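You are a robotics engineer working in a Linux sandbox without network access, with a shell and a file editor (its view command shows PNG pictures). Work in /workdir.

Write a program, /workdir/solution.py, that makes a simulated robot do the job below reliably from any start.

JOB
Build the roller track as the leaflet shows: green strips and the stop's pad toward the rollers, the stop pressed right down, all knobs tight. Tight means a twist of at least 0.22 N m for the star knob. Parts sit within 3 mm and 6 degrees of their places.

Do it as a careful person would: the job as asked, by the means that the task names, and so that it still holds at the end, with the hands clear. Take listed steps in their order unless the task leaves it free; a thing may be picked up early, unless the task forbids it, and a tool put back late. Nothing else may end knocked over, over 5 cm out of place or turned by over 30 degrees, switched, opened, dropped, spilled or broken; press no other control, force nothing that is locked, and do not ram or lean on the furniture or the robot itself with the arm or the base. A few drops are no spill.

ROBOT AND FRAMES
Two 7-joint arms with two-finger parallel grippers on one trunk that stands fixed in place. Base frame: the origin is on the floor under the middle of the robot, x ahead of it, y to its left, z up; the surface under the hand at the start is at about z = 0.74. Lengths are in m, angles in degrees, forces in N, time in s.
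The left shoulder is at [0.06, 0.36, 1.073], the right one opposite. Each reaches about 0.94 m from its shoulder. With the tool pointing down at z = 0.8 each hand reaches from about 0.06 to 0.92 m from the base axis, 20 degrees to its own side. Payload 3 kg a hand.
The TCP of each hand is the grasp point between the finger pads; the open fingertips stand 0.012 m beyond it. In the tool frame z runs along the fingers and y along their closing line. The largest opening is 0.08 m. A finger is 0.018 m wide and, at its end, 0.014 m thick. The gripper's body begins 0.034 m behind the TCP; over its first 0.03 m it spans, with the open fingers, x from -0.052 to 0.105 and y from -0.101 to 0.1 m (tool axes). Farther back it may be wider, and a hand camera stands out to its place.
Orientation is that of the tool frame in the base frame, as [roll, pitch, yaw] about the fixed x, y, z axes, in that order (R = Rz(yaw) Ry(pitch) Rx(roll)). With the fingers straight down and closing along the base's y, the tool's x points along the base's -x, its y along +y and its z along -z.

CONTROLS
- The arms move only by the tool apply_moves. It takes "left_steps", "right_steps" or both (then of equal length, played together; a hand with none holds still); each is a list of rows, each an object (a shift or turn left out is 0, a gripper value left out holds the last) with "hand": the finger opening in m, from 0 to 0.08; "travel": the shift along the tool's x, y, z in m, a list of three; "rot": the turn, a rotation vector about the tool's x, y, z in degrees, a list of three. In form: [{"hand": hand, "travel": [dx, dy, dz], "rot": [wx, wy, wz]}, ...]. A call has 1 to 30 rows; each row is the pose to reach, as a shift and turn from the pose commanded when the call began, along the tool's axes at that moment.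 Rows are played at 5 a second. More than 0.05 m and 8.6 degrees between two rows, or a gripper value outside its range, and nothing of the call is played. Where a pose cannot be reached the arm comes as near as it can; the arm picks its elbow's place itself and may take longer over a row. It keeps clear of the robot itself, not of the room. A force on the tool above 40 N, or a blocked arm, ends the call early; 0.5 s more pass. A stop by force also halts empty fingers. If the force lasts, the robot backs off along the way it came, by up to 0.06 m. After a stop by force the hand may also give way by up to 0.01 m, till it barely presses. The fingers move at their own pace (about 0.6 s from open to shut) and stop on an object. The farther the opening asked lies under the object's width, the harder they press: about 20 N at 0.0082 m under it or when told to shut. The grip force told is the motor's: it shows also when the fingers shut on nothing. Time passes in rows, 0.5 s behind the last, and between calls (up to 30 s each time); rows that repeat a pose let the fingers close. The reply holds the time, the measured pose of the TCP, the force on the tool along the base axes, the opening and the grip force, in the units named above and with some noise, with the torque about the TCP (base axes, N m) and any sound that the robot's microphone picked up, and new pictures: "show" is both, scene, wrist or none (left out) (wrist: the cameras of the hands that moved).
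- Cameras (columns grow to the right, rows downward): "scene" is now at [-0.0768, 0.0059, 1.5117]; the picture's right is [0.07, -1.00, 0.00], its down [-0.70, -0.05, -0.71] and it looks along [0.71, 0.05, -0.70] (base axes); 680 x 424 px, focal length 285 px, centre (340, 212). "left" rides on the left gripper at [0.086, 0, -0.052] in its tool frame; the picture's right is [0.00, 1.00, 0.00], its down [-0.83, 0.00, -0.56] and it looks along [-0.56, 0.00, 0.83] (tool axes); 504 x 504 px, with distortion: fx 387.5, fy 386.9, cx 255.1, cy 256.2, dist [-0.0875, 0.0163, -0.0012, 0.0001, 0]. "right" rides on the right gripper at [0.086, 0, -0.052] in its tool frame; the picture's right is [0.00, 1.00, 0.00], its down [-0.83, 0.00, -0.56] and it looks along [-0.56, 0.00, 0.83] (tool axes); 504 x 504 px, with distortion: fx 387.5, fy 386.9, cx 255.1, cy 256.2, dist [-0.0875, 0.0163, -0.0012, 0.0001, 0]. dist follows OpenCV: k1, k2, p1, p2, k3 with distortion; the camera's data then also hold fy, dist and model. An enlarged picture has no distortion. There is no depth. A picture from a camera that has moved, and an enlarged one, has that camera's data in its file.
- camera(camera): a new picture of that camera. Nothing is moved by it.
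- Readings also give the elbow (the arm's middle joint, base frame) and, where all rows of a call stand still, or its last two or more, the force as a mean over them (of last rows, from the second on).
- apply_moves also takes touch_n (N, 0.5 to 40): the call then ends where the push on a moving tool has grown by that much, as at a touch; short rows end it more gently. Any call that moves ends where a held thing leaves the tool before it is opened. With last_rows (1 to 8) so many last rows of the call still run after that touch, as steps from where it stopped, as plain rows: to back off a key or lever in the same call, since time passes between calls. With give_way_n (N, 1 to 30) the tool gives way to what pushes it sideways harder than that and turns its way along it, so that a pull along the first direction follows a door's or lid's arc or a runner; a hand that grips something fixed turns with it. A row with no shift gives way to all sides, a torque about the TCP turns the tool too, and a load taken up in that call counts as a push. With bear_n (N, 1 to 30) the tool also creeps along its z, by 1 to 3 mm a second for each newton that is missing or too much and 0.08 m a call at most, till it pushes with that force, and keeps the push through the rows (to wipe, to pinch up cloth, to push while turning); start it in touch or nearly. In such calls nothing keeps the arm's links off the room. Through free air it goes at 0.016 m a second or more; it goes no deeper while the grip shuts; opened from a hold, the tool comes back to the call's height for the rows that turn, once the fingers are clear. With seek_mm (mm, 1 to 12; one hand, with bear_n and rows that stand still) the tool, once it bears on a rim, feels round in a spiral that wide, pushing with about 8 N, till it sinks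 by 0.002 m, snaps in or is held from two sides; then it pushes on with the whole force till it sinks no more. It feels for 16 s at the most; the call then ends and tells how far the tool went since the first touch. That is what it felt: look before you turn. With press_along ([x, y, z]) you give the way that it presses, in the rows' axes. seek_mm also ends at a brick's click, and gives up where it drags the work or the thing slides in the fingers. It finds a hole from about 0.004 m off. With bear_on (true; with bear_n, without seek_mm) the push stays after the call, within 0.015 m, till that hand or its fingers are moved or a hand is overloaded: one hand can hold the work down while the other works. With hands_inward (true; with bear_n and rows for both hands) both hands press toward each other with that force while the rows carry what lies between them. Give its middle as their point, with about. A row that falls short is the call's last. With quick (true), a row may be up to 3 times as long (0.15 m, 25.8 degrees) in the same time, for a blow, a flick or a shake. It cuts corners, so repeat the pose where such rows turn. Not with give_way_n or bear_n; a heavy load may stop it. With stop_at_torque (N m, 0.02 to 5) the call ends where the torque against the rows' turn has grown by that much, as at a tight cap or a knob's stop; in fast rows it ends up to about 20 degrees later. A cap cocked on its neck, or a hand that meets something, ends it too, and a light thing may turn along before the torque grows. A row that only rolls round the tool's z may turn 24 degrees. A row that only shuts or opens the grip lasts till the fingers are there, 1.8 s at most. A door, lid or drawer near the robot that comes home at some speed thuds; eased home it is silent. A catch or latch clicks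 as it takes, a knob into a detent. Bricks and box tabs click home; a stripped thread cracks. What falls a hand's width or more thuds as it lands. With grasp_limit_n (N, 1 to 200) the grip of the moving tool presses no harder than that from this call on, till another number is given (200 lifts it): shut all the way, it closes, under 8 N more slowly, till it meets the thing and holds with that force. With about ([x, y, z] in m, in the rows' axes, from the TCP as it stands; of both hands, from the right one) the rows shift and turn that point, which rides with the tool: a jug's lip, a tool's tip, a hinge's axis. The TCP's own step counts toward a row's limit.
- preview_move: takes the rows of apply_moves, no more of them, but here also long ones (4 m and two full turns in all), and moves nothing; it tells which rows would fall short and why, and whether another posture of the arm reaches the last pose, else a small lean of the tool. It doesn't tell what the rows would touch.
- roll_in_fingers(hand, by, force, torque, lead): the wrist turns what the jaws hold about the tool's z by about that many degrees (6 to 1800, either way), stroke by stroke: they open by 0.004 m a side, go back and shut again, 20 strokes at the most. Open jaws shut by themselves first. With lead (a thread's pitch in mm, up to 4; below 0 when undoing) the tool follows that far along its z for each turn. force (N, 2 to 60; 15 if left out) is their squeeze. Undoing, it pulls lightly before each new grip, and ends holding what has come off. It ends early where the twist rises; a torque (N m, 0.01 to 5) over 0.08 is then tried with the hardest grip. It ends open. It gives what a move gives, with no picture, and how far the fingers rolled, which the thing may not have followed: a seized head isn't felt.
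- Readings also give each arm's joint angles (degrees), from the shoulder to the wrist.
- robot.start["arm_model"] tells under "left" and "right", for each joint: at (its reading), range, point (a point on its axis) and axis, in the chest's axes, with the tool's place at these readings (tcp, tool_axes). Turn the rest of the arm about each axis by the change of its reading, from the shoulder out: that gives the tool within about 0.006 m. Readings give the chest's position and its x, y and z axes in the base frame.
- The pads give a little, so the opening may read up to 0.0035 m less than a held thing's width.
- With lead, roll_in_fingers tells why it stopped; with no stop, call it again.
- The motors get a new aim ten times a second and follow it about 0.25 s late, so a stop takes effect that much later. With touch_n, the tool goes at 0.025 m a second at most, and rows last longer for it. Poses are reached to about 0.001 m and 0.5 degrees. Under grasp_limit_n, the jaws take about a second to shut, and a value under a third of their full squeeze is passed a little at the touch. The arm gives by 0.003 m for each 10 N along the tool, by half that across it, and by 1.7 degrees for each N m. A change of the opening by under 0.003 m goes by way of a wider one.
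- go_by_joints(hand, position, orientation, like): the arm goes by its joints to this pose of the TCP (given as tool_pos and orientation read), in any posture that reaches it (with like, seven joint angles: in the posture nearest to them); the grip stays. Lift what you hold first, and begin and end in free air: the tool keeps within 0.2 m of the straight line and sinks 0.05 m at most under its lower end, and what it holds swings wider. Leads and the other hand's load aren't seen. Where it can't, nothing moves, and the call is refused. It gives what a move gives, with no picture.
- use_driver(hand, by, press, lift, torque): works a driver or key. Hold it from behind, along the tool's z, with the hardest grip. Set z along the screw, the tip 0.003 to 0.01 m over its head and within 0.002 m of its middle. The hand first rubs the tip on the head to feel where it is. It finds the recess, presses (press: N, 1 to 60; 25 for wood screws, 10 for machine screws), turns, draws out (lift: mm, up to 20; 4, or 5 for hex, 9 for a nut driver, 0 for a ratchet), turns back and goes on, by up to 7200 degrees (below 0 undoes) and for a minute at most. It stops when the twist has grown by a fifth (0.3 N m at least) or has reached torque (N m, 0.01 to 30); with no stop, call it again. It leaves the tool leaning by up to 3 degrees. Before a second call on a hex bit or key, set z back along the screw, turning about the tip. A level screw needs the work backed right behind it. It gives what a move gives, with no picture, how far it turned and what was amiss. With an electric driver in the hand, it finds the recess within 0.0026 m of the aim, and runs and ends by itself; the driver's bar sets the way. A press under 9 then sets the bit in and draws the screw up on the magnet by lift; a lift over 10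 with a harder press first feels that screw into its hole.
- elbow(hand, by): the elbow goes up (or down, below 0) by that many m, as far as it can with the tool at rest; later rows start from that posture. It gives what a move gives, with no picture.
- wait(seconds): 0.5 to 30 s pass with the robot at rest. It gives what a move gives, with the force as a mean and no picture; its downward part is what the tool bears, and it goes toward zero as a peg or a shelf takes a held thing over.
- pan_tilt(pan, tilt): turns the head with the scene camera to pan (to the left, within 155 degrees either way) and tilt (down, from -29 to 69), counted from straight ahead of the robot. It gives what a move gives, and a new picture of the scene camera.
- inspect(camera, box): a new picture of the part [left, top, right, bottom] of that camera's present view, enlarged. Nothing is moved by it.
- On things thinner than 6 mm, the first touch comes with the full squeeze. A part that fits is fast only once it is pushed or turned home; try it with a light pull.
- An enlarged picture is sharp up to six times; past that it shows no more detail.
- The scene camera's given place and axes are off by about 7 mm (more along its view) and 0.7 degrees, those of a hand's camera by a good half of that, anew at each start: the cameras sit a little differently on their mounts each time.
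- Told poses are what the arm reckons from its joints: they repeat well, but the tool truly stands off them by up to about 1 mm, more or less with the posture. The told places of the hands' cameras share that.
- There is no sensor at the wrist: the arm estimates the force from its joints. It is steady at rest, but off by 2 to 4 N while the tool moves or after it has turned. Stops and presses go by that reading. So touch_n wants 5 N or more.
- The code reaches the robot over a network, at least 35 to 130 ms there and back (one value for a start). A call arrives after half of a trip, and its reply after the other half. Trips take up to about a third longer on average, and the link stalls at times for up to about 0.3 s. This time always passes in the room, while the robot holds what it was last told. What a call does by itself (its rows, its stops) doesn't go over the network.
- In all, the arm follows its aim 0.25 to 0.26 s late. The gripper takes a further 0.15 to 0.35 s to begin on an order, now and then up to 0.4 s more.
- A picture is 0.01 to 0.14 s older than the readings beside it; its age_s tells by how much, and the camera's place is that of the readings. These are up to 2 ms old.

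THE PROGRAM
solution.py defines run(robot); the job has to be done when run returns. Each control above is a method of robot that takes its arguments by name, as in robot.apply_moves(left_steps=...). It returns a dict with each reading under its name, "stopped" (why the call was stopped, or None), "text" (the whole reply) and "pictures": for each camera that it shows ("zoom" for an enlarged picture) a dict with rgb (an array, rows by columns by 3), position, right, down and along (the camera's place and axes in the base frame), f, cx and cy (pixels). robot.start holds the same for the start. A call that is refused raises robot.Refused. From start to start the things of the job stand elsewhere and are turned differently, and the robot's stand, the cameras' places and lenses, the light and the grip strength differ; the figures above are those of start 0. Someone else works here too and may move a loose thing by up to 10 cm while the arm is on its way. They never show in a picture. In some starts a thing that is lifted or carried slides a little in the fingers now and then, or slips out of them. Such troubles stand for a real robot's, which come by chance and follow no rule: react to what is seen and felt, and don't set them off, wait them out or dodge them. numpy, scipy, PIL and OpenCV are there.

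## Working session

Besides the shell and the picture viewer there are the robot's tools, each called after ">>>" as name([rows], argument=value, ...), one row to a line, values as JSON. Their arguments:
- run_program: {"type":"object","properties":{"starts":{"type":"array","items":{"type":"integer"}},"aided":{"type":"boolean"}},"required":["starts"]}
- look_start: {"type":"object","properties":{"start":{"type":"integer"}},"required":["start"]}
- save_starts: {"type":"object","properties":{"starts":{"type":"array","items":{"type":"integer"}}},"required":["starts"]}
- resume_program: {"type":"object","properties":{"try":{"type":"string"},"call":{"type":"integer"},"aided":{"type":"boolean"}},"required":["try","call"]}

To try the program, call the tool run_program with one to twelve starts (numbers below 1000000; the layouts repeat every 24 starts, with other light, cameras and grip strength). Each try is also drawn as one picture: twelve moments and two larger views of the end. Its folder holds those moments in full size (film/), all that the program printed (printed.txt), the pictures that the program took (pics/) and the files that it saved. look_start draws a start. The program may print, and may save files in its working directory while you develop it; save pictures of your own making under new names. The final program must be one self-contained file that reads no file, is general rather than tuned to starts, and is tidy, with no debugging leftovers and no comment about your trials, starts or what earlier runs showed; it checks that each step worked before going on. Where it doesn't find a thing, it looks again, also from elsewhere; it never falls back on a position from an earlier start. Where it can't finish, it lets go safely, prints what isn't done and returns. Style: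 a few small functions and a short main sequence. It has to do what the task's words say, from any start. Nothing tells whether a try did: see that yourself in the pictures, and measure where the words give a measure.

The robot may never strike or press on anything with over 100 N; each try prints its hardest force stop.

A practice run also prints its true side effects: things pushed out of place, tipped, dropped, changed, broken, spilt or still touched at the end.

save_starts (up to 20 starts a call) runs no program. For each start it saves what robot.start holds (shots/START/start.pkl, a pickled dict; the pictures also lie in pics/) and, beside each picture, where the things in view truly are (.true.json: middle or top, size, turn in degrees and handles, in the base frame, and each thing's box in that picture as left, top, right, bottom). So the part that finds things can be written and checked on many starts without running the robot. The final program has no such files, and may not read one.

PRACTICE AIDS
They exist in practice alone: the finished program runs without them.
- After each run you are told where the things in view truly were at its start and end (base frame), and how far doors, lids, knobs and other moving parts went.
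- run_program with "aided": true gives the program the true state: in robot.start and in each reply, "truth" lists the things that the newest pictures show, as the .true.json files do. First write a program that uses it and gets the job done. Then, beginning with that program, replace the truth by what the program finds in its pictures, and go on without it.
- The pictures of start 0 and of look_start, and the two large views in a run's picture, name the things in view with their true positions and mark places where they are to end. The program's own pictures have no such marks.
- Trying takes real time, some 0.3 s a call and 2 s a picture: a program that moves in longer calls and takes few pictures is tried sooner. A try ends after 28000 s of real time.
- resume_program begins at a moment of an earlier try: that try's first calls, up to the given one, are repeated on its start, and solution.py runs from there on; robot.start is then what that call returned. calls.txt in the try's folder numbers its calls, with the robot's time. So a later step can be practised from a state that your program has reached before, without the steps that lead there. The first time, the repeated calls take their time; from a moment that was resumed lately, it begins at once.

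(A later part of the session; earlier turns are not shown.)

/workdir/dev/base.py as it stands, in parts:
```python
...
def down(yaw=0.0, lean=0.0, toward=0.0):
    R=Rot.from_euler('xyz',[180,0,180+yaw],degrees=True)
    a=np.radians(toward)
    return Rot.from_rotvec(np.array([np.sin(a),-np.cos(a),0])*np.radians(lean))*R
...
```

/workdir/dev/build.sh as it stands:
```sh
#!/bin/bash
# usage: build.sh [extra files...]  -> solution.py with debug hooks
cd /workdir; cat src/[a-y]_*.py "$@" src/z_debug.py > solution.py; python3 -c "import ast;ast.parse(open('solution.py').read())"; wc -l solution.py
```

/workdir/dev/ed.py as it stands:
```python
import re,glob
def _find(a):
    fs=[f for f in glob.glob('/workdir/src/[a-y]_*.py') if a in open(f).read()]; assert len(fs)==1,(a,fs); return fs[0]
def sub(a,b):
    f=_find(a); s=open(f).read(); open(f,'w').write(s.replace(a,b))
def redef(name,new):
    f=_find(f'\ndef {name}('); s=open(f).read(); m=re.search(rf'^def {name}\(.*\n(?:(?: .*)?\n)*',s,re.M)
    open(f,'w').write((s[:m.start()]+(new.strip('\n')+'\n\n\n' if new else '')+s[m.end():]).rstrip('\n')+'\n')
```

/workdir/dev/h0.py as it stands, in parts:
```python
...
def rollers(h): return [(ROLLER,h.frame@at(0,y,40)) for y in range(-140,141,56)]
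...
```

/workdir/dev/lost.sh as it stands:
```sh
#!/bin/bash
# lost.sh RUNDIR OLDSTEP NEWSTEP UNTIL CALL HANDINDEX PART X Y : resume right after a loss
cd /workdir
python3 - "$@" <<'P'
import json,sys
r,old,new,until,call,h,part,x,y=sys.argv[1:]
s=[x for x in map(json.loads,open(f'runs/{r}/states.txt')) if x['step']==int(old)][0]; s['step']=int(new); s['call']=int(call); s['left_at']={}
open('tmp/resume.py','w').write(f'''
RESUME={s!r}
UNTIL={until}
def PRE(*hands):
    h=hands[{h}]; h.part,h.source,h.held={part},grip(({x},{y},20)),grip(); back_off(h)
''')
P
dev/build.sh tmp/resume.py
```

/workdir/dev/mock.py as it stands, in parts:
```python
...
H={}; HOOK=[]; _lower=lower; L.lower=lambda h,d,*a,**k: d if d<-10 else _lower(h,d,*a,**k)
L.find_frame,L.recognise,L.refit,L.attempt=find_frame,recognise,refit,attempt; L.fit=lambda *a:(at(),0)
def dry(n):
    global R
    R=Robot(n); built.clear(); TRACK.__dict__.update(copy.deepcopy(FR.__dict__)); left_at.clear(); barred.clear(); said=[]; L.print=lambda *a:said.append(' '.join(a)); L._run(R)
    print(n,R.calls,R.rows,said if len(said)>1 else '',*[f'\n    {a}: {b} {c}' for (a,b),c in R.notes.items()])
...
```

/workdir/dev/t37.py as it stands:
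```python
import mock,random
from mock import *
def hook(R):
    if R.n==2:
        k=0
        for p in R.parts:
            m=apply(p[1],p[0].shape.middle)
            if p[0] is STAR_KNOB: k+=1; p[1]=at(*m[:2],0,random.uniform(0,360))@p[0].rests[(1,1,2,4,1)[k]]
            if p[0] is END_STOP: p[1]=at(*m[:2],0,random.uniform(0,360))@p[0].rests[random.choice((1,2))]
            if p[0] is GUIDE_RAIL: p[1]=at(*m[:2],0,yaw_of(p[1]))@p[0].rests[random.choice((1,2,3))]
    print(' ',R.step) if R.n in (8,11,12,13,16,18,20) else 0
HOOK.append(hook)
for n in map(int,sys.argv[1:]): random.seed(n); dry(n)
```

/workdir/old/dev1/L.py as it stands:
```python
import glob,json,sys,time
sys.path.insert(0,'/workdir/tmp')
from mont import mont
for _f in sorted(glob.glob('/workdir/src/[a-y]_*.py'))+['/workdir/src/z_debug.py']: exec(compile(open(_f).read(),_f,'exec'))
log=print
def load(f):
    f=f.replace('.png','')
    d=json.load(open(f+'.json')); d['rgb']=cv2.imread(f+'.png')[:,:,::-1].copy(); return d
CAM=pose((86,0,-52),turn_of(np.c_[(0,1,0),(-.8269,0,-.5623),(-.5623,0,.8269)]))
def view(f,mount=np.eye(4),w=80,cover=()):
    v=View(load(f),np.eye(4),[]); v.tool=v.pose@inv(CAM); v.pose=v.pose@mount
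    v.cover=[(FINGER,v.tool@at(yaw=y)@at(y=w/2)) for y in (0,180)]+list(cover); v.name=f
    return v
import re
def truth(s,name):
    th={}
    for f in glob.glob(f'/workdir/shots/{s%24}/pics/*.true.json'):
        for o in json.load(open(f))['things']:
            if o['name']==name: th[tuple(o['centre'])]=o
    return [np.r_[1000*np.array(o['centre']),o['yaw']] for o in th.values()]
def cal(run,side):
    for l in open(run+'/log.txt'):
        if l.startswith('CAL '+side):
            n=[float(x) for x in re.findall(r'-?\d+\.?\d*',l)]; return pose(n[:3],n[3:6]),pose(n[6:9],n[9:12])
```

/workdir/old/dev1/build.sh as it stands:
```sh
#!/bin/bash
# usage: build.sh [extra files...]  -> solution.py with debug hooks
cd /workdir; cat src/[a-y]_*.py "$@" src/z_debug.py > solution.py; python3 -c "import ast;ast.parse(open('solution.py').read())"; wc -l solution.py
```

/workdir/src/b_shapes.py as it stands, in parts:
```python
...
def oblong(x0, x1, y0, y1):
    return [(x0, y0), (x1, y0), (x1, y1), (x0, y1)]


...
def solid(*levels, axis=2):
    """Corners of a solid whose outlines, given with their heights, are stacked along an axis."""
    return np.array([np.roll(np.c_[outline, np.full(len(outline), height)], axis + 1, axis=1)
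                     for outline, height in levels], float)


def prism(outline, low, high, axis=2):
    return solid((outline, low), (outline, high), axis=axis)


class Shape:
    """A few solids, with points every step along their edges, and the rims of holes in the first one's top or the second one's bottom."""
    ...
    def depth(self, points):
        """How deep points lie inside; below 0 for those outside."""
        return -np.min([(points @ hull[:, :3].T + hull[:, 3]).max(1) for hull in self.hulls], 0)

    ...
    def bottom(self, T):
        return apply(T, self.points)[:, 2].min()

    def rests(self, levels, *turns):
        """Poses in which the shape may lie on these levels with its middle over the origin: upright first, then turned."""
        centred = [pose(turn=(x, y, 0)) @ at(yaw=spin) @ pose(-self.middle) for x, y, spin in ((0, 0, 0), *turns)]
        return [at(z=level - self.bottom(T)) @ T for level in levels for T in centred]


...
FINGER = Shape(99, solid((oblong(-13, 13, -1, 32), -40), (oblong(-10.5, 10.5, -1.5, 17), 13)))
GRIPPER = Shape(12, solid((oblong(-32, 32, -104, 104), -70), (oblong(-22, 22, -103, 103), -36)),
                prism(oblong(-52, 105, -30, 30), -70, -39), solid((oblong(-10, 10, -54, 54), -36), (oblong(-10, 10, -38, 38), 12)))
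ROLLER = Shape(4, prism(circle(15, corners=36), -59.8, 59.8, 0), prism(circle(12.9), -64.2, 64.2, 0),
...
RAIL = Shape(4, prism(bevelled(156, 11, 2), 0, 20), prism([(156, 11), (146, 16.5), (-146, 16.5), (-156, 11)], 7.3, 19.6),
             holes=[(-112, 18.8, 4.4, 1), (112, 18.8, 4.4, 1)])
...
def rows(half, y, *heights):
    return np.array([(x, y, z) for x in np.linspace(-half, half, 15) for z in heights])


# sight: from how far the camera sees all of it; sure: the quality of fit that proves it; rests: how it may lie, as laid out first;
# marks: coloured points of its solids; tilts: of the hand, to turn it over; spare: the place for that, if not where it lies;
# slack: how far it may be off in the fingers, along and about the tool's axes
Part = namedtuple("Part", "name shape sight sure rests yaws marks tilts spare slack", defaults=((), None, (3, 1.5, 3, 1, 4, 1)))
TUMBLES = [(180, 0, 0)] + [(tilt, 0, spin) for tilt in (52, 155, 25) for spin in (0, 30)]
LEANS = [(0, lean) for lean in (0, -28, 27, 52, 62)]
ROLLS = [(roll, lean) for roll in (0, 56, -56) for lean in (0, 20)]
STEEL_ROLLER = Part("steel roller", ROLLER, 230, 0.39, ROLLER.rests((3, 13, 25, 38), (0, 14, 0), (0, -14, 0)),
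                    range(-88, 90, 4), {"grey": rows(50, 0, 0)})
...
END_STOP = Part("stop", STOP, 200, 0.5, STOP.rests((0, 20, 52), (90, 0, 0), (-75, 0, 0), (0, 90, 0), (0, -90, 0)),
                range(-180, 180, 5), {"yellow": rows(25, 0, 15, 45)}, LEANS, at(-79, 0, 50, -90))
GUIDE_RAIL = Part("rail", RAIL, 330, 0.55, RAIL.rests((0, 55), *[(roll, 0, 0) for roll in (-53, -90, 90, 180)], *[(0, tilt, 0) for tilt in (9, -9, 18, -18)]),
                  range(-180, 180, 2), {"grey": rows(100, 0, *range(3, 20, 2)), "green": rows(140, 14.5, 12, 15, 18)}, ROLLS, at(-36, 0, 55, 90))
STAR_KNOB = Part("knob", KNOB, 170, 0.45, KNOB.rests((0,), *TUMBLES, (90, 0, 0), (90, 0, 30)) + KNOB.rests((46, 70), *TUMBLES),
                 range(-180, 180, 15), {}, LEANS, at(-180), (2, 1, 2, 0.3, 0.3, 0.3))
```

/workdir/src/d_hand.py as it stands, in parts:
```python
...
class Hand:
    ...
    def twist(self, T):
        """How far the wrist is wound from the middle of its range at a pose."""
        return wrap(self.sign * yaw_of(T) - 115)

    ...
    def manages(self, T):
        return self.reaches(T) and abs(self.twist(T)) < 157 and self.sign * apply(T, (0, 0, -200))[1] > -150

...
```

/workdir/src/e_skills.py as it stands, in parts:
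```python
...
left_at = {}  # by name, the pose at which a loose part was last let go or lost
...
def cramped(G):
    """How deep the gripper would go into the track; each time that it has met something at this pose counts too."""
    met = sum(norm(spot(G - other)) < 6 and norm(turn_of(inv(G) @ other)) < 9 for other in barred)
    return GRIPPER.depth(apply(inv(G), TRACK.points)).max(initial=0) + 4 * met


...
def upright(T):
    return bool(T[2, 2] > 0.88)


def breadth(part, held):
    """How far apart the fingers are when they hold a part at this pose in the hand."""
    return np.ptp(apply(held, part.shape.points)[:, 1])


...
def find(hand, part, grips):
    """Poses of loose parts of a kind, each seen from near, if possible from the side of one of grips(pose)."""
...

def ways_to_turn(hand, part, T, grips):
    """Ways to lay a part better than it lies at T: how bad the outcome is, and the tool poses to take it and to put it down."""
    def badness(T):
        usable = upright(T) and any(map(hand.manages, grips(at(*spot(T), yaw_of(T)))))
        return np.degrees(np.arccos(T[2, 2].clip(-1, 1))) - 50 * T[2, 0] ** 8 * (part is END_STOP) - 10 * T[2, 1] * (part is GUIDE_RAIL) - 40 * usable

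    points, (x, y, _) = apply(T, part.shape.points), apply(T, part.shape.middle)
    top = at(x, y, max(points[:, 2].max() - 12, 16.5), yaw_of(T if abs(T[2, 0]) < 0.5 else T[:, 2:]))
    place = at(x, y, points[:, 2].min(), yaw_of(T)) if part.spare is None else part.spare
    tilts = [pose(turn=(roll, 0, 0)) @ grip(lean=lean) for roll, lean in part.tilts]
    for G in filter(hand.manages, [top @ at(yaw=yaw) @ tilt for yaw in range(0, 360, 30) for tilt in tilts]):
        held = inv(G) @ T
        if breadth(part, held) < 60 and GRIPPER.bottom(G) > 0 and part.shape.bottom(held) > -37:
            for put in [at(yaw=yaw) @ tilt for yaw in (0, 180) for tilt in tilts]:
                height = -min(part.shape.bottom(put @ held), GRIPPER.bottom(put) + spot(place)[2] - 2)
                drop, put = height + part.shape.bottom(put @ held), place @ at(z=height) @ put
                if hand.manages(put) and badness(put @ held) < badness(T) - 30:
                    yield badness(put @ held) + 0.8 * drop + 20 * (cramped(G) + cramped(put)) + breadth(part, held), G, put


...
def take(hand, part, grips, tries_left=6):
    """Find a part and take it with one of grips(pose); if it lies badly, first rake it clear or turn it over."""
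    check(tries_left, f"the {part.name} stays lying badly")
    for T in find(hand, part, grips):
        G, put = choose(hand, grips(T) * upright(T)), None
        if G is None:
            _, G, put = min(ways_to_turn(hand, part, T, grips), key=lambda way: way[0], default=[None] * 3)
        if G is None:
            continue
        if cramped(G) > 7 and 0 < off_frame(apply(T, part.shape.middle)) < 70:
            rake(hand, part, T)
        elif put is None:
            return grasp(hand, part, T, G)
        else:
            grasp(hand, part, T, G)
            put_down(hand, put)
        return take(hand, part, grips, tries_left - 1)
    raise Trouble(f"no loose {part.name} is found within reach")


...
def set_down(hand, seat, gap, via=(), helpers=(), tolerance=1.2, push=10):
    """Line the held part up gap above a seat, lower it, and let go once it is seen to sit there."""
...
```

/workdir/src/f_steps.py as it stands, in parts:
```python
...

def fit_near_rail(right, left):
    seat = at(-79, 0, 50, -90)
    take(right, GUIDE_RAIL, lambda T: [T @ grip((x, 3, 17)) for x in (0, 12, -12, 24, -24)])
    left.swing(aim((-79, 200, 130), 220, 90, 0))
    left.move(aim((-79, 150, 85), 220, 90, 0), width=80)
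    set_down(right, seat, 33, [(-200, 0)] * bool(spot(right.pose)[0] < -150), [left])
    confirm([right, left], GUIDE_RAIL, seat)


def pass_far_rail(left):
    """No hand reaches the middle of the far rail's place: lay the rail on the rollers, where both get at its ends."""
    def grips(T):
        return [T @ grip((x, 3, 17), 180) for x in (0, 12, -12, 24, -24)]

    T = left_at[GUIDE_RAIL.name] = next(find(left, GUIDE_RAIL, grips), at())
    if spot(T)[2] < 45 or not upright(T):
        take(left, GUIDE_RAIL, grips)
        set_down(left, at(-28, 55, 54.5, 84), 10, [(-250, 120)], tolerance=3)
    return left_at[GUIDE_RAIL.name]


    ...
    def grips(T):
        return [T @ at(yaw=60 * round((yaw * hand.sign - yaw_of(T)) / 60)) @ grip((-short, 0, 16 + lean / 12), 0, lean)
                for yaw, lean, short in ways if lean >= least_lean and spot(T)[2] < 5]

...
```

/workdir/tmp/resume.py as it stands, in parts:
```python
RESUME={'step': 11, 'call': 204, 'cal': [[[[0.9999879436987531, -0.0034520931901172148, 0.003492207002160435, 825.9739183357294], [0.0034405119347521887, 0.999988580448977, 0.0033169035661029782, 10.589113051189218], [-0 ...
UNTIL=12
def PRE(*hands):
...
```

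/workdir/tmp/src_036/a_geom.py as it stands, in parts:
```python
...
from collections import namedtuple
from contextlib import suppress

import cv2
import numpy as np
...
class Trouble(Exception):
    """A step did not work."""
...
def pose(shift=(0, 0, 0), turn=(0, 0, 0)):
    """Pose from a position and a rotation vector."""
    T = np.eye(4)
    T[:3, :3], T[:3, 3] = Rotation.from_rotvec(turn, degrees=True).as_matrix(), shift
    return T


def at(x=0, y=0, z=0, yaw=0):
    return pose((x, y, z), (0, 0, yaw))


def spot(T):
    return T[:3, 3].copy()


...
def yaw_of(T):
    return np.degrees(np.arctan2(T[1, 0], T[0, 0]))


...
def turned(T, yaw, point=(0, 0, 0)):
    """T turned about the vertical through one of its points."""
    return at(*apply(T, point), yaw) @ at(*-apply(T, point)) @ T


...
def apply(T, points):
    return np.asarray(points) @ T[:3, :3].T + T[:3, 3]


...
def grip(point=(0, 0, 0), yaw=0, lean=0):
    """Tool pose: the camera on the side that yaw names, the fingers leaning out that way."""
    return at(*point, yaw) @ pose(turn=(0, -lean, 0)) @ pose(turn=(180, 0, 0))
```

```bash
cd /workdir/dev && export OMP_NUM_THREADS=1 && python3 - <<'E'
from ed import *
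sub('''GRIPPER = Shape(12, solid((oblong(-32, 32, -104, 104), -70), (oblong(-22, 22, -103, 103), -36)),
                prism(oblong(-52, 105, -30, 30), -70, -39), solid((oblong(-10, 10, -54, 54), -36), (oblong(-10, 10, -38, 38), 12)))''',
'''GRIPPER = Shape(12, solid((oblong(-32, 32, -104, 104), -70), (oblong(-22, 22, -103, 103), -36)),
                prism(oblong(-52, 105, -30, 30), -70, -39), solid((oblong(-10, 10, -54, 54), -36), (oblong(-10, 10, -38, 38), 12)))''')
sub('''for lean in (0, 20)]''','''for lean in (0, -13, 20)]''')
sub('''        held = inv(G) @ T
        if breadth(part, held) < 60 and GRIPPER.bottom(G) > 0 and part.shape.bottom(held) > -37:
''','''        held, inside = inv(G) @ T, apply(inv(G), points)
        if breadth(part, held) < 60 and GRIPPER.bottom(G) > 0 and (GRIPPER.depth(inside[inside[:, 2] < -37]) < 0).all():
''')
sub('''if part.spare is None else part.spare
''','''if part.spare is None else turned(part.spare, -3 * hand.sign)
''')
sub('''def fit_near_rail(right, left):
    seat = at(-79, 0, 50, -90)
    take(right, GUIDE_RAIL, lambda T: [T @ grip((x, 3, 17)) for x in (0, 12, -12, 24, -24)])
''','''def rail_grips(yaw):
    return lambda T: [T @ grip((x, 3, 17), yaw, lean) for lean in (0, 9, -9) for x in (0, 12, -12, 24, -24)]


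def fit_near_rail(right, left):
    seat = at(-79, 0, 50, -90)
    take(right, GUIDE_RAIL, rail_grips(0))
''')
redef('pass_far_rail','''
def pass_far_rail(left):
    """No hand reaches the middle of the far rail's place: lay the rail on the rollers, where both get at its ends."""
    T = left_at[GUIDE_RAIL.name] = next(find(left, GUIDE_RAIL, rail_grips(180)), at())
    if spot(T)[2] < 45 or not upright(T) or norm(spot(T - GUIDE_RAIL.spare)) < 30:
        take(left, GUIDE_RAIL, rail_grips(180))
        set_down(left, at(-28, 55, 54.5, 84), 10, [(-250, 120)] * bool(spot(left.pose)[0] < -80), tolerance=3)
    return left_at[GUIDE_RAIL.name]
''')
E
./build.sh; sed -i 's/random.choice((1,2,3))/random.choice((1,2,3,4,4))/' t37.py; sed -n 45,55p mock.py | cut -c1-220; cat > t54.py <<'E'
import mock,random
from mock import *
def hook(R):
    if R.n==11:
        for p in R.parts:
            m=apply(p[1],p[0].shape.middle)
            if p[0] is GUIDE_RAIL: p[1]=at(*m[:2],0,yaw_of(p[1]))@p[0].rests[K]
    if R.n in (11,12): print(' ',R.step)
    if R.n==13: raise Trouble('x')
HOOK.append(hook)
for K in map(int,sys.argv[1:]): dry(K)
E
timeout 500 python3 t54.py 1 2 4 2>&1 | cut -c1-200
```

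```text
1128 solution.py
                    elif k not in s.held and s.w[k]>0:
                        G=inv(F0)@s.T[k]; near=[p for p in s.parts if (p[0].shape.depth(apply(inv(p[1])@G,[(0,0,z) for z in (0,5,9)]))>0).any()]
                        s.w[k]=np.ptp(apply(inv(G)@near[0][1],near[0][0].shape.points)[:,1]) if near else 0
                        if near: s.held[k]=near[0],inv(G)@near[0][1]
                s.put(k,T0@P)
        return s.reply()
    def settle(s,p):
        T=p[1]
        if T[2,2]<.999 and p[0].shape is not ROLLER:
            r=max(p[0].rests,key=lambda r:(-abs(r[2,2]-T[2,2]) if p[0] is STAR_KNOB else r[2,:3]@T[2,:3])-r[2,3]*1e-4+.25*(r[2,2]>.999)*(p[0] is GUIDE_RAIL)); m=apply(T,p[0].shape.middle)
            p[1]=min((at(*m[:2],50*(off_frame(m)<0),y)@r for y in range(360)),key=lambda N:norm(turn_of(N@inv(T))))
  11 fit_far_rail
    way up 0000_l kept
    way up 0000_l kept
   let go ['[-36 0 87] roll 56 yaw 87 lean -0'] up [-0.13 0.06 0.99] bottom 54 -> [0.00 0.00 1.00]
    way up 0000_l kept
  12 fit_near_rail
    way up 0000_r kept
   let go ['[-36 -0 87] roll -56 yaw -87 lean 0'] up [0.13 0.06 0.99] bottom 54 -> [0.00 0.00 1.00]
    way up 0000_r kept
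1 172 1274  
    11 fit_far_rail: left load-steel roller [-32 1 67]98 
    11 fit_far_rail: left load-red roller [-32 1 67]98 
    11 fit_far_rail: left reach [-31 55 200]-96 
    12 fit_near_rail: right load-steel roller [-35 -25 67]-98 
    12 fit_near_rail: right load-red roller [-35 -25 67]-98
  11 fit_far_rail
    way up 0000_l kept
    way up 0000_l kept
   let go ['[-36 -0 114] roll -56 yaw -110 lean 11'] up [0.30 -0.47 0.83] bottom 54 -> [0.00 0.00 1.00]
    way up 0000_l kept
    way up 0000_l kept
    way up 0000_l kept
    way up 0000_l kept
    way up 0000_l kept
    way up 0000_l kept
    way up 0000_l kept
    way up 0000_l kept
    way up 0000_l kept
    way up 0000_l kept
    way up 0000_l kept
    way up 0000_l kept
    way up 0000_l kept
    way up 0000_l kept
    way up 0000_l kept
    way up 0000_l kept
    way up 0000_l kept
    way up 0000_l kept
    way up 0000_l kept
    way up 0000_l kept
    way up 0000_l kept
    way up 0000_l kept
    way up 0000_l kept
    way up 0000_l kept
    way up 0000_l kept
    way up 0000_l kept
    way up 0000_l kept
    way up 0000_l kept
    way up 0000_l kept
    way up 0000_l kept
    way up 0000_l kept
    way up 0000_l kept
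    way up 0000_l kept
    way up 0000_l kept
    way up 0000_l kept
    way up 0000_l kept
    way up 0000_l kept
    way up 0000_l kept
    way up 0000_l kept
    way up 0000_l kept
    way up 0000_l kept
2 359 2110 ['fit_far_rail: no loose rail is found within reach', 'fit_far_rail: no loose rail is found within reach', 'fit_far_rail: no loose rail is found within reach', 'fit_far_rail: no loose rail 
  11 fit_far_rail
    way up 0000_l FLIPPED
    way up 0000_l FLIPPED
    way up 0000_l FLIPPED
    way up 0000_l FLIPPED
    way up 0000_l FLIPPED
    way up 0000_l FLIPPED
    way up 0000_l FLIPPED
    way up 0000_l FLIPPED
    way up 0000_l FLIPPED
    way up 0000_l FLIPPED
    way up 0000_l FLIPPED
    way up 0000_l FLIPPED
    way up 0000_l FLIPPED
    way up 0000_l FLIPPED
4 221 1280 ['fit_far_rail: the rail has moved', 'fit_far_rail: the rail has moved', 'fit_far_rail: the rail has moved', 'fit_far_rail: the rail has moved', 'fit_far_rail: the rail has moved', 'fit_far
```

```bash
cd /workdir/dev && export OMP_NUM_THREADS=1 && python3 - <<'E'
from ed import *
sub('''LEANS = [(0, lean) for lean in (0, -28, 27, 52, 62)]
ROLLS = [(roll, lean) for roll in (0, 56, -56) for lean in (0, -13, 20)]
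''','')
sub(''', ROLLS, at(-36, 0, 55, 90))''',')')
sub('''{"yellow": rows(25, 0, 15, 45)}, LEANS, ''','''{"yellow": rows(25, 0, 15, 45)}, ''')
sub('''{}, LEANS, at(-180)''','''{}, at(-180)''')
sub('''marks tilts spare slack", defaults=((), None,''','''marks spare slack", defaults=(None,''')
sub('''tilts: of the hand, to turn it over; spare: the place for that, if not where it lies;''','''spare: a place for it that both hands reach;''')
redef('ways_to_turn','''
def top_of(part, T):
    """Where the fingers take a part that lies at T in any way."""
    x, y, _ = apply(T, part.shape.middle)
    return at(x, y, max(apply(T, part.shape.points)[:, 2].max() - 12, 16.5), yaw_of(T if abs(T[2, 0]) < 0.5 else T[:, 2:]))


def ways_to_turn(hand, part, T, grips):
    """Ways to lay a part better than it lies at T: how bad the outcome is, and the tool poses to take it and to put it down."""
    def badness(T):
        usable = upright(T) and any(map(hand.manages, grips(at(*spot(T), yaw_of(T)))))
        return np.degrees(np.arccos(T[2, 2].clip(-1, 1))) - 50 * T[2, 0] ** 8 * (part is END_STOP) - 40 * usable

    leans = (0, -28, 27, 52, 62) if part.spare is not None else ()
    for G in filter(hand.manages, [top_of(part, T) @ grip(yaw=yaw, lean=lean) for yaw in range(0, 360, 30) for lean in leans]):
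        held = inv(G) @ T
        if breadth(part, held) < 60 and GRIPPER.bottom(G) > 0 and part.shape.bottom(held) > -37:
            for put in [grip(yaw=yaw, lean=lean) for yaw in (0, 180) for lean in leans]:
                height = -min(part.shape.bottom(put @ held), GRIPPER.bottom(put) - 2)
                drop, put = height + part.shape.bottom(put @ held), part.spare @ at(z=height) @ put
                if hand.manages(put) and badness(put @ held) < badness(T) - 30:
                    yield badness(put @ held) + 0.8 * drop + 20 * (cramped(G) + cramped(put)) + breadth(part, held), G, put


def ways_to_roll(hand, T):
    """The same for a rail, which is tipped toward the robot with the lower finger between two rollers."""
    yaw = np.copysign(90, T[2, 1] - 0.3 * T[2, 2]) - 3 * hand.sign
    for side, lean in product((0, 180), (0, -13, 20)):
        G = top_of(GUIDE_RAIL, T) @ grip((0, 0, 3), side, lean)
        put = pose(turn=(0, 0 if upright(T) else -56, 0)) @ grip(yaw=yaw + side, lean=lean)
        put = at(-36, 28 + 28 * hand.sign, 55 - RAIL.bottom(put @ inv(G) @ T)) @ put
        if hand.manages(G) and hand.manages(put):
            yield abs(lean) + cramped(G) + abs(hand.twist(put)) / 50, G, put
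''')
sub('''from contextlib import suppress
''','''from contextlib import suppress
from itertools import product
''')
sub('''            _, G, put = min(ways_to_turn(hand, part, T, grips), key=lambda way: way[0], default=[None] * 3)
''','''            ways = ways_to_roll(hand, T) if part is GUIDE_RAIL else ways_to_turn(hand, part, T, grips)
            _, G, put = min(ways, key=lambda way: way[0], default=[None] * 3)
''')
sub(''' or norm(spot(T - GUIDE_RAIL.spare)) < 30:''',''' or yaw_of(T) < 0:''')
E
./build.sh; sed -i 's/^L.find_frame,L.recognise/L.which_way_up=lambda h,T,w=L._which:(w(h,T),T)[1]; L.find_frame,L.recognise/' mock.py; sed -i 's/50\*(off_frame(m)<0)/(55 if p[0] is GUIDE_RAIL else 50)*(off_frame(m)<0)/' mock.py
timeout 500 python3 t54.py 1 2 4 2>&1 | cut -c1-200 | head -50
```

```text
1142 solution.py
  11 fit_far_rail
   let go ['[-36 56 76] roll 56 yaw 88 lean 2'] up [-0.04 0.05 1.00] bottom 54 -> [0.00 0.00 1.00]
  12 fit_near_rail
   let go ['[-36 -0 76] roll -56 yaw -88 lean 2'] up [0.04 0.05 1.00] bottom 54 -> [0.00 0.00 1.00]
1 301 1791 ['fit_near_rail: no loose rail is found within reach', 'fit_near_rail: no loose rail is found within reach', 'fit_near_rail: no loose rail is found within reach', 'fit_near_rail: no loose r
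  11 fit_far_rail
   let go ['[-36 56 77] roll 56 yaw 88 lean 2'] up [-0.04 -0.56 0.83] bottom 54 -> [0.00 0.00 1.00]
  12 fit_near_rail
   let go ['[-36 -0 77] roll -56 yaw -88 lean 2'] up [0.04 -0.56 0.83] bottom 54 -> [0.00 0.00 1.00]
2 301 1834 ['fit_near_rail: no loose rail is found within reach', 'fit_near_rail: no loose rail is found within reach', 'fit_near_rail: no loose rail is found within reach', 'fit_near_rail: no loose r
  11 fit_far_rail
   let go ['[-36 56 83] roll -56 yaw -92 lean -2'] up [0.04 0.83 -0.56] bottom 54 -> [0.00 1.00 0.00]
   let go ['[-36 56 79] roll 56 yaw 88 lean 2'] up [0.04 0.56 0.83] bottom 54 -> [0.00 0.00 1.00]
  12 fit_near_rail
   let go ['[-36 0 83] roll -56 yaw -88 lean 2'] up [-0.04 0.83 -0.56] bottom 54 -> [0.00 1.00 0.00]
4 312 2173 ['fit_near_rail: no loose rail is found within reach', 'fit_near_rail: no loose rail is found within reach', 'fit_near_rail: no loose rail is found within reach', 'fit_near_rail: no loose r
```

```bash
cd /workdir/dev && export OMP_NUM_THREADS=1 && python3 - <<'E'
from ed import *
redef('ways_to_roll','''
def ways_to_roll(hand, T):
    """The same for a rail: tip it toward the robot with the lower finger between two rollers; once upright, lay it on the table."""
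    if upright(T):
        place, yaw = at(-220, 120 * hand.sign), -90
    else:
        place = at(-36, 28 + 28 * hand.sign, 55, -3 * hand.sign) @ pose(turn=(0, -56, 0))
        yaw = np.copysign(90, T[2, 1] - 0.3 * T[2, 2])
    for side, lean in product((0, 180), (0, -13, 20, 30)):
        G, put = top_of(GUIDE_RAIL, T) @ grip((0, 0, 3), side, lean), place @ grip(yaw=yaw + side, lean=lean)
        put = at(z=spot(place)[2] - RAIL.bottom(put @ inv(G) @ T)) @ put
        if hand.manages(G) and hand.manages(put):
            yield abs(lean) + cramped(G) + abs(hand.twist(put)) / 50, G, put
''')
sub('''[T @ grip((x, 3, 17), yaw, lean) for lean in (0, 9, -9) for x in (0, 12, -12, 24, -24)]''','''[T @ grip((x, 3, 17), yaw) for x in (0, 12, -12, 24, -24)]''')
E
./build.sh; timeout 500 python3 t54.py 1 2 4 2>&1 | cut -c1-200 | head -50; cd ..; dev/lost.sh 036_start102 11 11 12 204 0 GUIDE_RAIL -212 144; sed -i 's/^UNTIL=12/UNTIL=12\nCAP=310/' solution.py
```

```text
1145 solution.py
  11 fit_far_rail
   let go ['[-36 56 69] roll 56 yaw 87 lean 0'] up [0.00 0.05 1.00] bottom 54 -> [0.00 0.00 1.00]
  12 fit_near_rail
   let go ['[-36 -0 69] roll -56 yaw -87 lean 0'] up [-0.00 0.05 1.00] bottom 54 -> [0.00 0.00 1.00]
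1 182 1411  
    11 fit_far_rail: left body-frame [-36 56 76]87
  11 fit_far_rail
   let go ['[-36 56 70] roll 56 yaw 87 lean 0'] up [-0.00 -0.56 0.83] bottom 54 -> [0.00 0.00 1.00]
  12 fit_near_rail
   let go ['[-36 -0 70] roll -56 yaw -87 lean 0'] up [-0.00 -0.56 0.83] bottom 54 -> [0.00 0.00 1.00]
2 182 1459  
    11 fit_far_rail: left body-frame [-36 56 77]87
  11 fit_far_rail
   let go ['[-36 56 76] roll -56 yaw -93 lean -0'] up [-0.00 0.83 -0.56] bottom 54 -> [0.00 1.00 0.00]
   let go ['[-36 56 73] roll 56 yaw 87 lean 0'] up [0.00 0.56 0.83] bottom 54 -> [0.00 0.00 1.00]
  12 fit_near_rail
   let go ['[-36 0 76] roll -56 yaw -87 lean -0'] up [-0.00 0.83 -0.56] bottom 54 -> [0.00 1.00 0.00]
   let go ['[-36 -0 73] roll 56 yaw 119 lean 16'] up [0.00 0.56 0.83] bottom 54 -> [0.00 0.00 1.00]
4 203 1578  
    11 fit_far_rail: left body-frame [-36 56 76]87 
    12 fit_near_rail: right body-frame [-36 -0 90]119
1150 solution.py
```

>>> resume_program(try="036_start102", call=204)

```text
start 102: the program ran to its end; ended at 556 s after 105 calls; force stops 0; side effects: rt rail0 is still touched; picture: runs/040_start102/film.png
truly, at the start (base frame, m): steel roller middle [0.783, 0.378, 0.76], turned -88.0 degrees; steel roller middle [0.786, 0.263, 0.76], turned -88.0 degrees; steel roller middle [0.774, -0.25, 0.76], turned -106.0 degrees; steel roller middle [0.759, -0.305, 0.76], turned -106.0 degrees; brake roller middle [0.785, 0.321, 0.76], turned -88.0 degrees; steel roller middle [0.743, -0.361, 0.76], turned -106.0 degrees; guide rail middle [0.615, 0.156, 0.75], turned -82.0 degrees; guide rail middle [0.585, -0.186, 0.75], turned -89.0 degrees; star knob middle [0.599, -0.451, 0.751], turned -87.0 degrees; star knob middle [0.654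, -0.476, 0.751], turned -121.0 degrees; star knob middle [0.784, -0.466, 0.751], turned -107.0 degrees; star knob middle [0.889, -0.418, 0.751], turned -112.0 degrees; end stop middle [0.79, 0.469, 0.766], turned -56.0 degrees; roller cradle middle [0.759, -0.305, 0.749], turned -106.0 degrees
truly, at the end (base frame, m): steel roller middle [0.827, 0.096, 0.78], turned -90.0 degrees; steel roller middle [0.827, 0.152, 0.78], turned -90.0 degrees; steel roller middle [0.827, -0.128, 0.78], turned -90.0 degrees; steel roller middle [0.827, -0.016, 0.78], turned -90.0 degrees; brake roller middle [0.828, -0.072, 0.78], turned -90.0 degrees; steel roller middle [0.826, 0.04, 0.78], turned -90.0 degrees; guide rail middle [0.904, 0.013, 0.826], turned 90.0 degrees; guide rail middle [0.585, -0.186, 0.75], turned -89.0 degrees; star knob middle [0.599, -0.451, 0.751], turned -87.0 degrees; end stop middle [0.827, -0.174, 0.802], turned -90.0 degrees; leaflet middle [1.066, -0.032, 0.873], turned -95.0 degrees; roller cradle middle [0.759, -0.305, 0.749], turned -106.0 degrees; roller cradle middle [0.784, 0.318, 0.749], turned -88.0 degrees
^^^^^^^^^^^^^^^^^^^^^^^^^^^^^^^^^^^^^^^^^^
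  File "solution.py", line 421, in play
    reply = hand.robot.apply_moves(**options)
  File "solution.py", line 1137, in f
    assert CALL[0] < globals().get('CAP', 1200), 'call cap'
           ^^^^^^^^^^^^^^^^^^^^^^^^^^^^^^^^^^^^
AssertionError: call cap
```

```bash
cd /workdir && dev/lb 040_start102 210 310 | cut -c1-130 | grep -v " r .*\[-[12][09][09]\.*[0-9]* -[34][09][09]" | head -90
```

```text
 #210 l 363.2 [-199.5 400.2 259.7] 89.8 0.2 F [-0.5 0.5 1.5] w 80.1 0
 #211 l 367 [-222.4 135.6 253.6] 179.9 25.2 F [-1.1 2.4 -0.1] w 80.1 0.1
 seen 0212_l rail [-225.9 98.6 0]-133:0.84
 #213 l 374.4 [-209 92.7 107.7] -17.8 0.2 F [-0.1 -1.3 2.2] w 80.1 0
 #214 l 375.4 [-209.2 92.7 107.5] -17.9 0.1 F [0.2 -0.3 1.3] w 80.1 0.1
 way up 0215_l up+1:0.74 up-1:1.00 FLIPPED
 #216 l 381.6 [-219.9 93.6 252.8] 150 25.4 F [-1 1 -0.8] w 80.1 0
 seen 0217_l rail [-225.8 98.1 -0.4]-133:0.74
 #218 l 400 [-209.2 91.7 107] -17.8 0.3 F [-0.6 -1.7 3.3] w 80.1 0.1
 way up 0219_l up+1:0.67 up-1:1.00 FLIPPED
 #220 l 403.9 [-224 96.2 64.7] 46.6 0.3 F [2.2 -0.5 2.2] w 44.1 0
 #221 l 406.3 [-223.4 95.6 19.4] 46.6 0.4 F [-2.1 0.1 0.7] w 44.1 0
  grasp 0222_l RAIL n2 d [-0.3 0.3 0] [0 0 0] at [-226.1 98.3 19.7] [165 71.7 0] q 0.94
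 #223 l 407.8 [-223.6 95.8 19.5] 46.6 0.4 F [-2.1 0.9 -0.2] w 27.3 41
 #224 l 412 [-36.4 57.3 97.6] 87.1 56 F [-1.6 -1.5 -3.4] w 27.3 40.9
 #225 l 413.7 [-35.8 57.1 76.9] 87.1 56 F [1.3 0.9 -0.9] w 27.3 40.9
 #226 l 415.1 [-36 57.1 77] 87.1 56 F [0 -0.6 0.6] w 37.1 0.9
 #227 l 416.7 [-85.6 59.5 110.6] 87.1 56 F [0.5 0.3 -1.5] w 37.1 0.1
 #228 l 421.5 [-134.1 99.3 282.2] 150.3 25 F [-3 6.6 1.3] w 80.1 0
 seen 0229_l rail [-50.7 58.3 65.8]88:0.62 up[0 1 0] [-26 75.2 10.8]89:0.44 up[0 1 0]
 #230 l 434.6 [-55.8 57.9 165.8] 178.5 0.1 F [-2.7 4.1 -1.2] w 80.1 0.1
 way up 0231_l up+0:0.89 up0:0.53 kept
 #232 l 439.2 [-40.4 58.4 118.3] 88.4 0.1 F [-1.1 2.2 2.2] w 36 0.1
 #233 l 441.6 [-40.1 58.4 72.5] 88.4 0.1 F [-1.4 -1 -0.6] w 36 0.1
  grasp 0234_l RAIL n2 d [-0.3 0 0.2] [0 0 -0.2] at [-51 58.3 66] [70 68 68.1] q 0.86
 #235 l 443.1 [-40.2 58.3 72.7] 88.4 0.1 F [-0.9 0.1 -0.7] w 19.9 40.2
 #236 l 446.6 [-36.5 55.9 93.6] 86.9 55.9 F [1.1 -1.1 -5.9] w 19.9 41
 #237 l 448.4 [-35.9 55.8 73] 86.9 55.9 F [-1.2 -1.2 0.2] w 19.9 41.4
 #238 l 449.8 [-36.1 56.2 73.1] 86.9 56.2 F [-1.3 1.1 1.4] w 30.1 0.8
 #239 l 451.3 [-85.8 57.9 106.6] 86.8 56.2 F [0.6 0.2 1.1] w 29.7 0.1
 #240 l 457 [-132.4 97.5 283.1] 150 25.2 F [-0.7 3 0.1] w 79.8 0.3
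 seen 0241_l rail [-40 56.6 54.8]87:0.88
 #242 l 465.2 [-57.5 57.5 162.7] 177.6 0.3 F [-2.7 1.2 1.4] w 79.8 0.2
 way up 0243_l up+1:0.72 up-1:0.43 kept
 #244 l 469.5 [-43 56.7 116.7] -92.5 0.2 F [-5.1 5.4 -0.5] w 43.7 0
 #245 l 471.9 [-42.6 56.9 71.6] -92.6 0.2 F [0.7 -0.1 0.9] w 43.7 0.2
  grasp 0246_l RAIL n2 d [-0.1 0 -0.5] [0.1 0 0.2] at [-40.2 56.6 54.3] [0 -0.1 87.6] q 0.95
 #247 l 473.4 [-42.7 56.8 71.7] -92.5 0.1 F [0.8 0.4 1.3] w 27.3 41.4
 #248 l 475.2 [-31 54.8 102.2] -96 0.2 F [1.3 -1.6 -0.5] w 27.3 40.9
  m 0249_l RAIL n2 d [-1.3 0.2 0.1] [0.4 0 0] at [-29.6 54.7 85] [0.3 -0.4 84.1] q 0.92 F[0.7 0.5 -0.2]0.64
 #250 l 477 [-29.7 55.2 81.4] -96 0.3 F [-0.5 -0.4 -0.4] w 27.3 41.2
  m 0251_l RAIL n2 d [0.2 0.1 0.4] [0.3 -0.1 0] at [-28 55.1 64.6] [0.1 -0.3 84.1] q 0.92 F[0.9 0.3 -0.1]0.62
 #252 l 479.3 [-29.8 55.3 71.8] -96 0.2 F [1.1 1.4 1.2] w 27.3 40.9
  m 0253_l RAIL n2 d [-0.2 0 -0.2] [0 0 0] at [-28.3 55.2 54.8] [0.4 -0.6 84.1] q 0.98 F[0.8 0.5 0]0.60
 #254 l 481.4 [-29.9 55.4 71.9] -96 0.2 F [0.8 1.7 -0.7] w 37.4 0
 #255 l 483 [-29.8 55.8 129.8] -96 0.5 F [-0.6 2.1 -1] w 37.4 0
 #256 l 484.5 [-29.2 56.1 199.7] -96.4 0.5 F [0 1.5 -1.9] w 79.8 0.1
 #257 l 491.9 [-22 214.9 217.5] -6.2 31.6 F [3.9 -5.5 1.7] w 79.8 0
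 #258 r 494 [-55.6 -103.8 213.5] -6.2 32.4 F [-0.1 -2 -0.7] w 79.8 0
 #259 l 495.1 [-25.2 187 157.1] -6.1 31.6 F [4.3 -6.4 -0.9] w 79.8 0
 #259 r 495.1 [-52.5 -74.7 154.7] -6.4 32.4 F [0.9 -2 1.2] w 79.8 0.1
  m 0260_l RAIL n2 d [0.3 -0.7 1] [-0.1 0 -0.1] at [-28 54.5 55.8] [0.3 -0.6 84] q 0.80 F[0.2 0.1 0]0.70 F[0.2 0.1 -0.3]0.67
 #262 l 498 [-25.8 183.8 118.3] -6.2 32 F [3.6 -4.3 0.4] w 79.8 0
 #262 r 498 [-52 -71.9 116.4] -6.4 32.5 F [2.1 -3.1 -0.7] w 79.8 0.1
 #263 l 499.8 [-25.8 184.1 88] -6.2 32 F [-1.3 0.1 1.4] w 79.8 0.1
 #263 r 499.8 [-52.1 -72.1 86] -6.3 32.4 F [-1.5 1.8 1.3] w 79.8 0.1
 #264 l 502.8 [-24.7 176.4 88] -6 31.3 F [2.4 16 -0.7] w 80.1 1.5
 #264 r 502.8 [-48.4 -64.6 85] -6.1 31.8 F [-2 -17.2 1] w 80.1 0.2
 #265 l 509.4 [34.9 140.6 120.3] -2.3 31.1 F [1.5 16.5 0.2] w 80.1 1.2
 #265 r 509.4 [28.1 -100.6 116.5] -2.4 31.5 F [-4.1 -14.9 -0.4] w 80.1 0.2
 #266 l 512.5 [68.3 120.5 119.6] -0.5 31.1 F [0.8 14.2 1.5] w 80.1 1.2
 #266 r 512.5 [72 -121.3 116.1] 0 31.5 F [-1.8 -16.5 -0.5] w 80.1 0.2
  m 0267_l RAIL n16 d [1.5 -0.7 -5.8] [-1.1 1.3 0.5] at [80.5 -0.7 82.2] [0.1 1.9 90.5] q 0.76 F[-0.2 -0.1 -0.3]0.74 F[-0.1 0.1 0]
 #269 l 515.4 [66.4 110.2 122.2] -0.7 31.4 F [1.5 0.2 -0.9] w 79.8 0.1
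 #269 r 515.4 [69.7 -119.5 114.6] -0.1 31.6 F [-1.7 -14.8 0] w 80.1 0.6
  m 0270_l RAIL n60 d [1.8 3.6 -6.3] [0.5 -0.1 0] at [79.2 -7.9 79.8] [-0.1 2 89.9] q 0.31 F[-0.3 0 0.1]0.71 F[0.2 0 0]0.62
 #272 l 521.1 [65.8 117.9 127.2] -0.6 31.6 F [-0.7 -0.9 0.7] w 79.8 0
 #272 r 521.1 [71 -119.1 115.1] -0.1 31.2 F [-2.3 -27.8 1.4] w 80.1 0.7
  m 0273_l RAIL n16 d [1.2 1.1 -5.4] [-0.1 0.4 0.4] at [79.8 0.7 80] [0 2.6 90.3] q 0.80 F[-0.2 0 -0.5]0.82 F[0.2 0 -0.2]0.55
 #275 l 525.1 [65.8 117.5 132.5] -0.6 31.6 F [-1.3 0.5 1.3] w 79.8 0.1
 #275 r 525.1 [69.3 -119.4 113.8] -0.2 31.4 F [-1 -25.3 1.5] w 80.1 0.8
  m 0276_l RAIL n2 d [-0.6 0.3 -5.9] [0.2 -0.1 -0.3] at [79.2 0.7 79.3] [0.1 2.3 90] q 0.83 F[-0.2 -0.1 -0.3]0.84 F[-0.2 -0.1 0.1]
 #278 l 527.6 [65.4 116.5 138] -0.6 31.6 F [-1 -0.8 -1] w 79.8 0
 #278 r 527.6 [69 -119.4 113.7] -0.2 31.4 F [-1.2 -25.6 1.3] w 80.1 1.1
  m 0279_l RAIL n2 d [0.3 0.9 -5.8] [0 0 0] at [79.2 0.6 79] [0 2.3 90] q 0.73 F[-0.2 -0.1 -0.3]0.86 F[-0.6 -0.1 0.1]0.70
 #281 l 530.4 [65.4 115.8 143.8] -0.7 31.6 F [0.3 -0.3 2] w 79.8 0
 #281 r 530.4 [68.6 -119.2 113.7] -0.2 31.4 F [-1 -24 2] w 80.1 0.4
  m 0282_l RAIL n2 d [-0.2 0.8 -5.8] [0.1 0 -0.2] at [78.8 0.7 79] [0.1 2.2 89.7] q 0.85 F[-0.2 0 -0.3]0.88 F[0.3 0 0]0.62
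 #284 l 533 [64.4 115.4 149.6] -0.7 31.6 F [-0.1 -1.1 0] w 79.8 0
 #284 r 533 [68.8 -119.3 113.5] -0.2 31.4 F [-0.6 -23 2.3] w 80.1 0.2
 #285 l 534.9 [64.2 115.5 141.5] -0.6 31.6 F [1.3 0.3 2.2] w 79.8 0
 #285 r 534.9 [69.4 -119.5 109.4] -0.2 31.8 F [-2.2 -23.1 7.6] w 80.1 0.8
  m 0286_l RAIL n2 d [1.5 0.2 0.3] [0.7 -0.5 0.2] at [79.3 0.6 77] [0.2 1.4 90] q 0.78 F[-0.1 0 -0.1]0.88 F[0.1 0 0.2]0.60
  m 0288_l RAIL n2 d [0 0 0.1] [0 0 0] at [79.3 0.6 77.1] [0.3 1.3 90] q 0.83 F[-0.1 -0.1 -0.2]0.86 F[0.1 0.1 0.2]0.67
 #290 l 539 [64.2 115.4 147.7] -0.6 31.6 F [0.4 -0.5 -0.5] w 79.8 0.1
 #290 r 539 [68.9 -119.6 109.6] -0.3 31.8 F [-0.7 -21.3 3.1] w 80.1 0.5
  m 0291_l RAIL n2 d [-0.2 0.1 -6.2] [0 0.2 -0.1] at [79.1 0.6 77.1] [0.4 1.5 89.9] q 0.87 F[-0.1 0 -0.2]0.86 F[0.2 0.1 0]0.61
 #293 l 541.7 [64.1 114.9 153.9] -0.6 31.6 F [0.8 0.5 -0.4] w 79.8 0
 #293 r 541.7 [68.4 -119.7 112.1] -0.3 31.7 F [-0.4 -20.1 -0.7] w 80.1 0.2
  m 0294_l RAIL n2 d [0 0.5 -5.3] [-0.4 0.1 -0.1] at [78.9 0.6 78] [0.2 1.9 89.8] q 0.81 F[-0.2 -0.2 -0.1]0.85 F[-0.2 0 0.1]0.66
```

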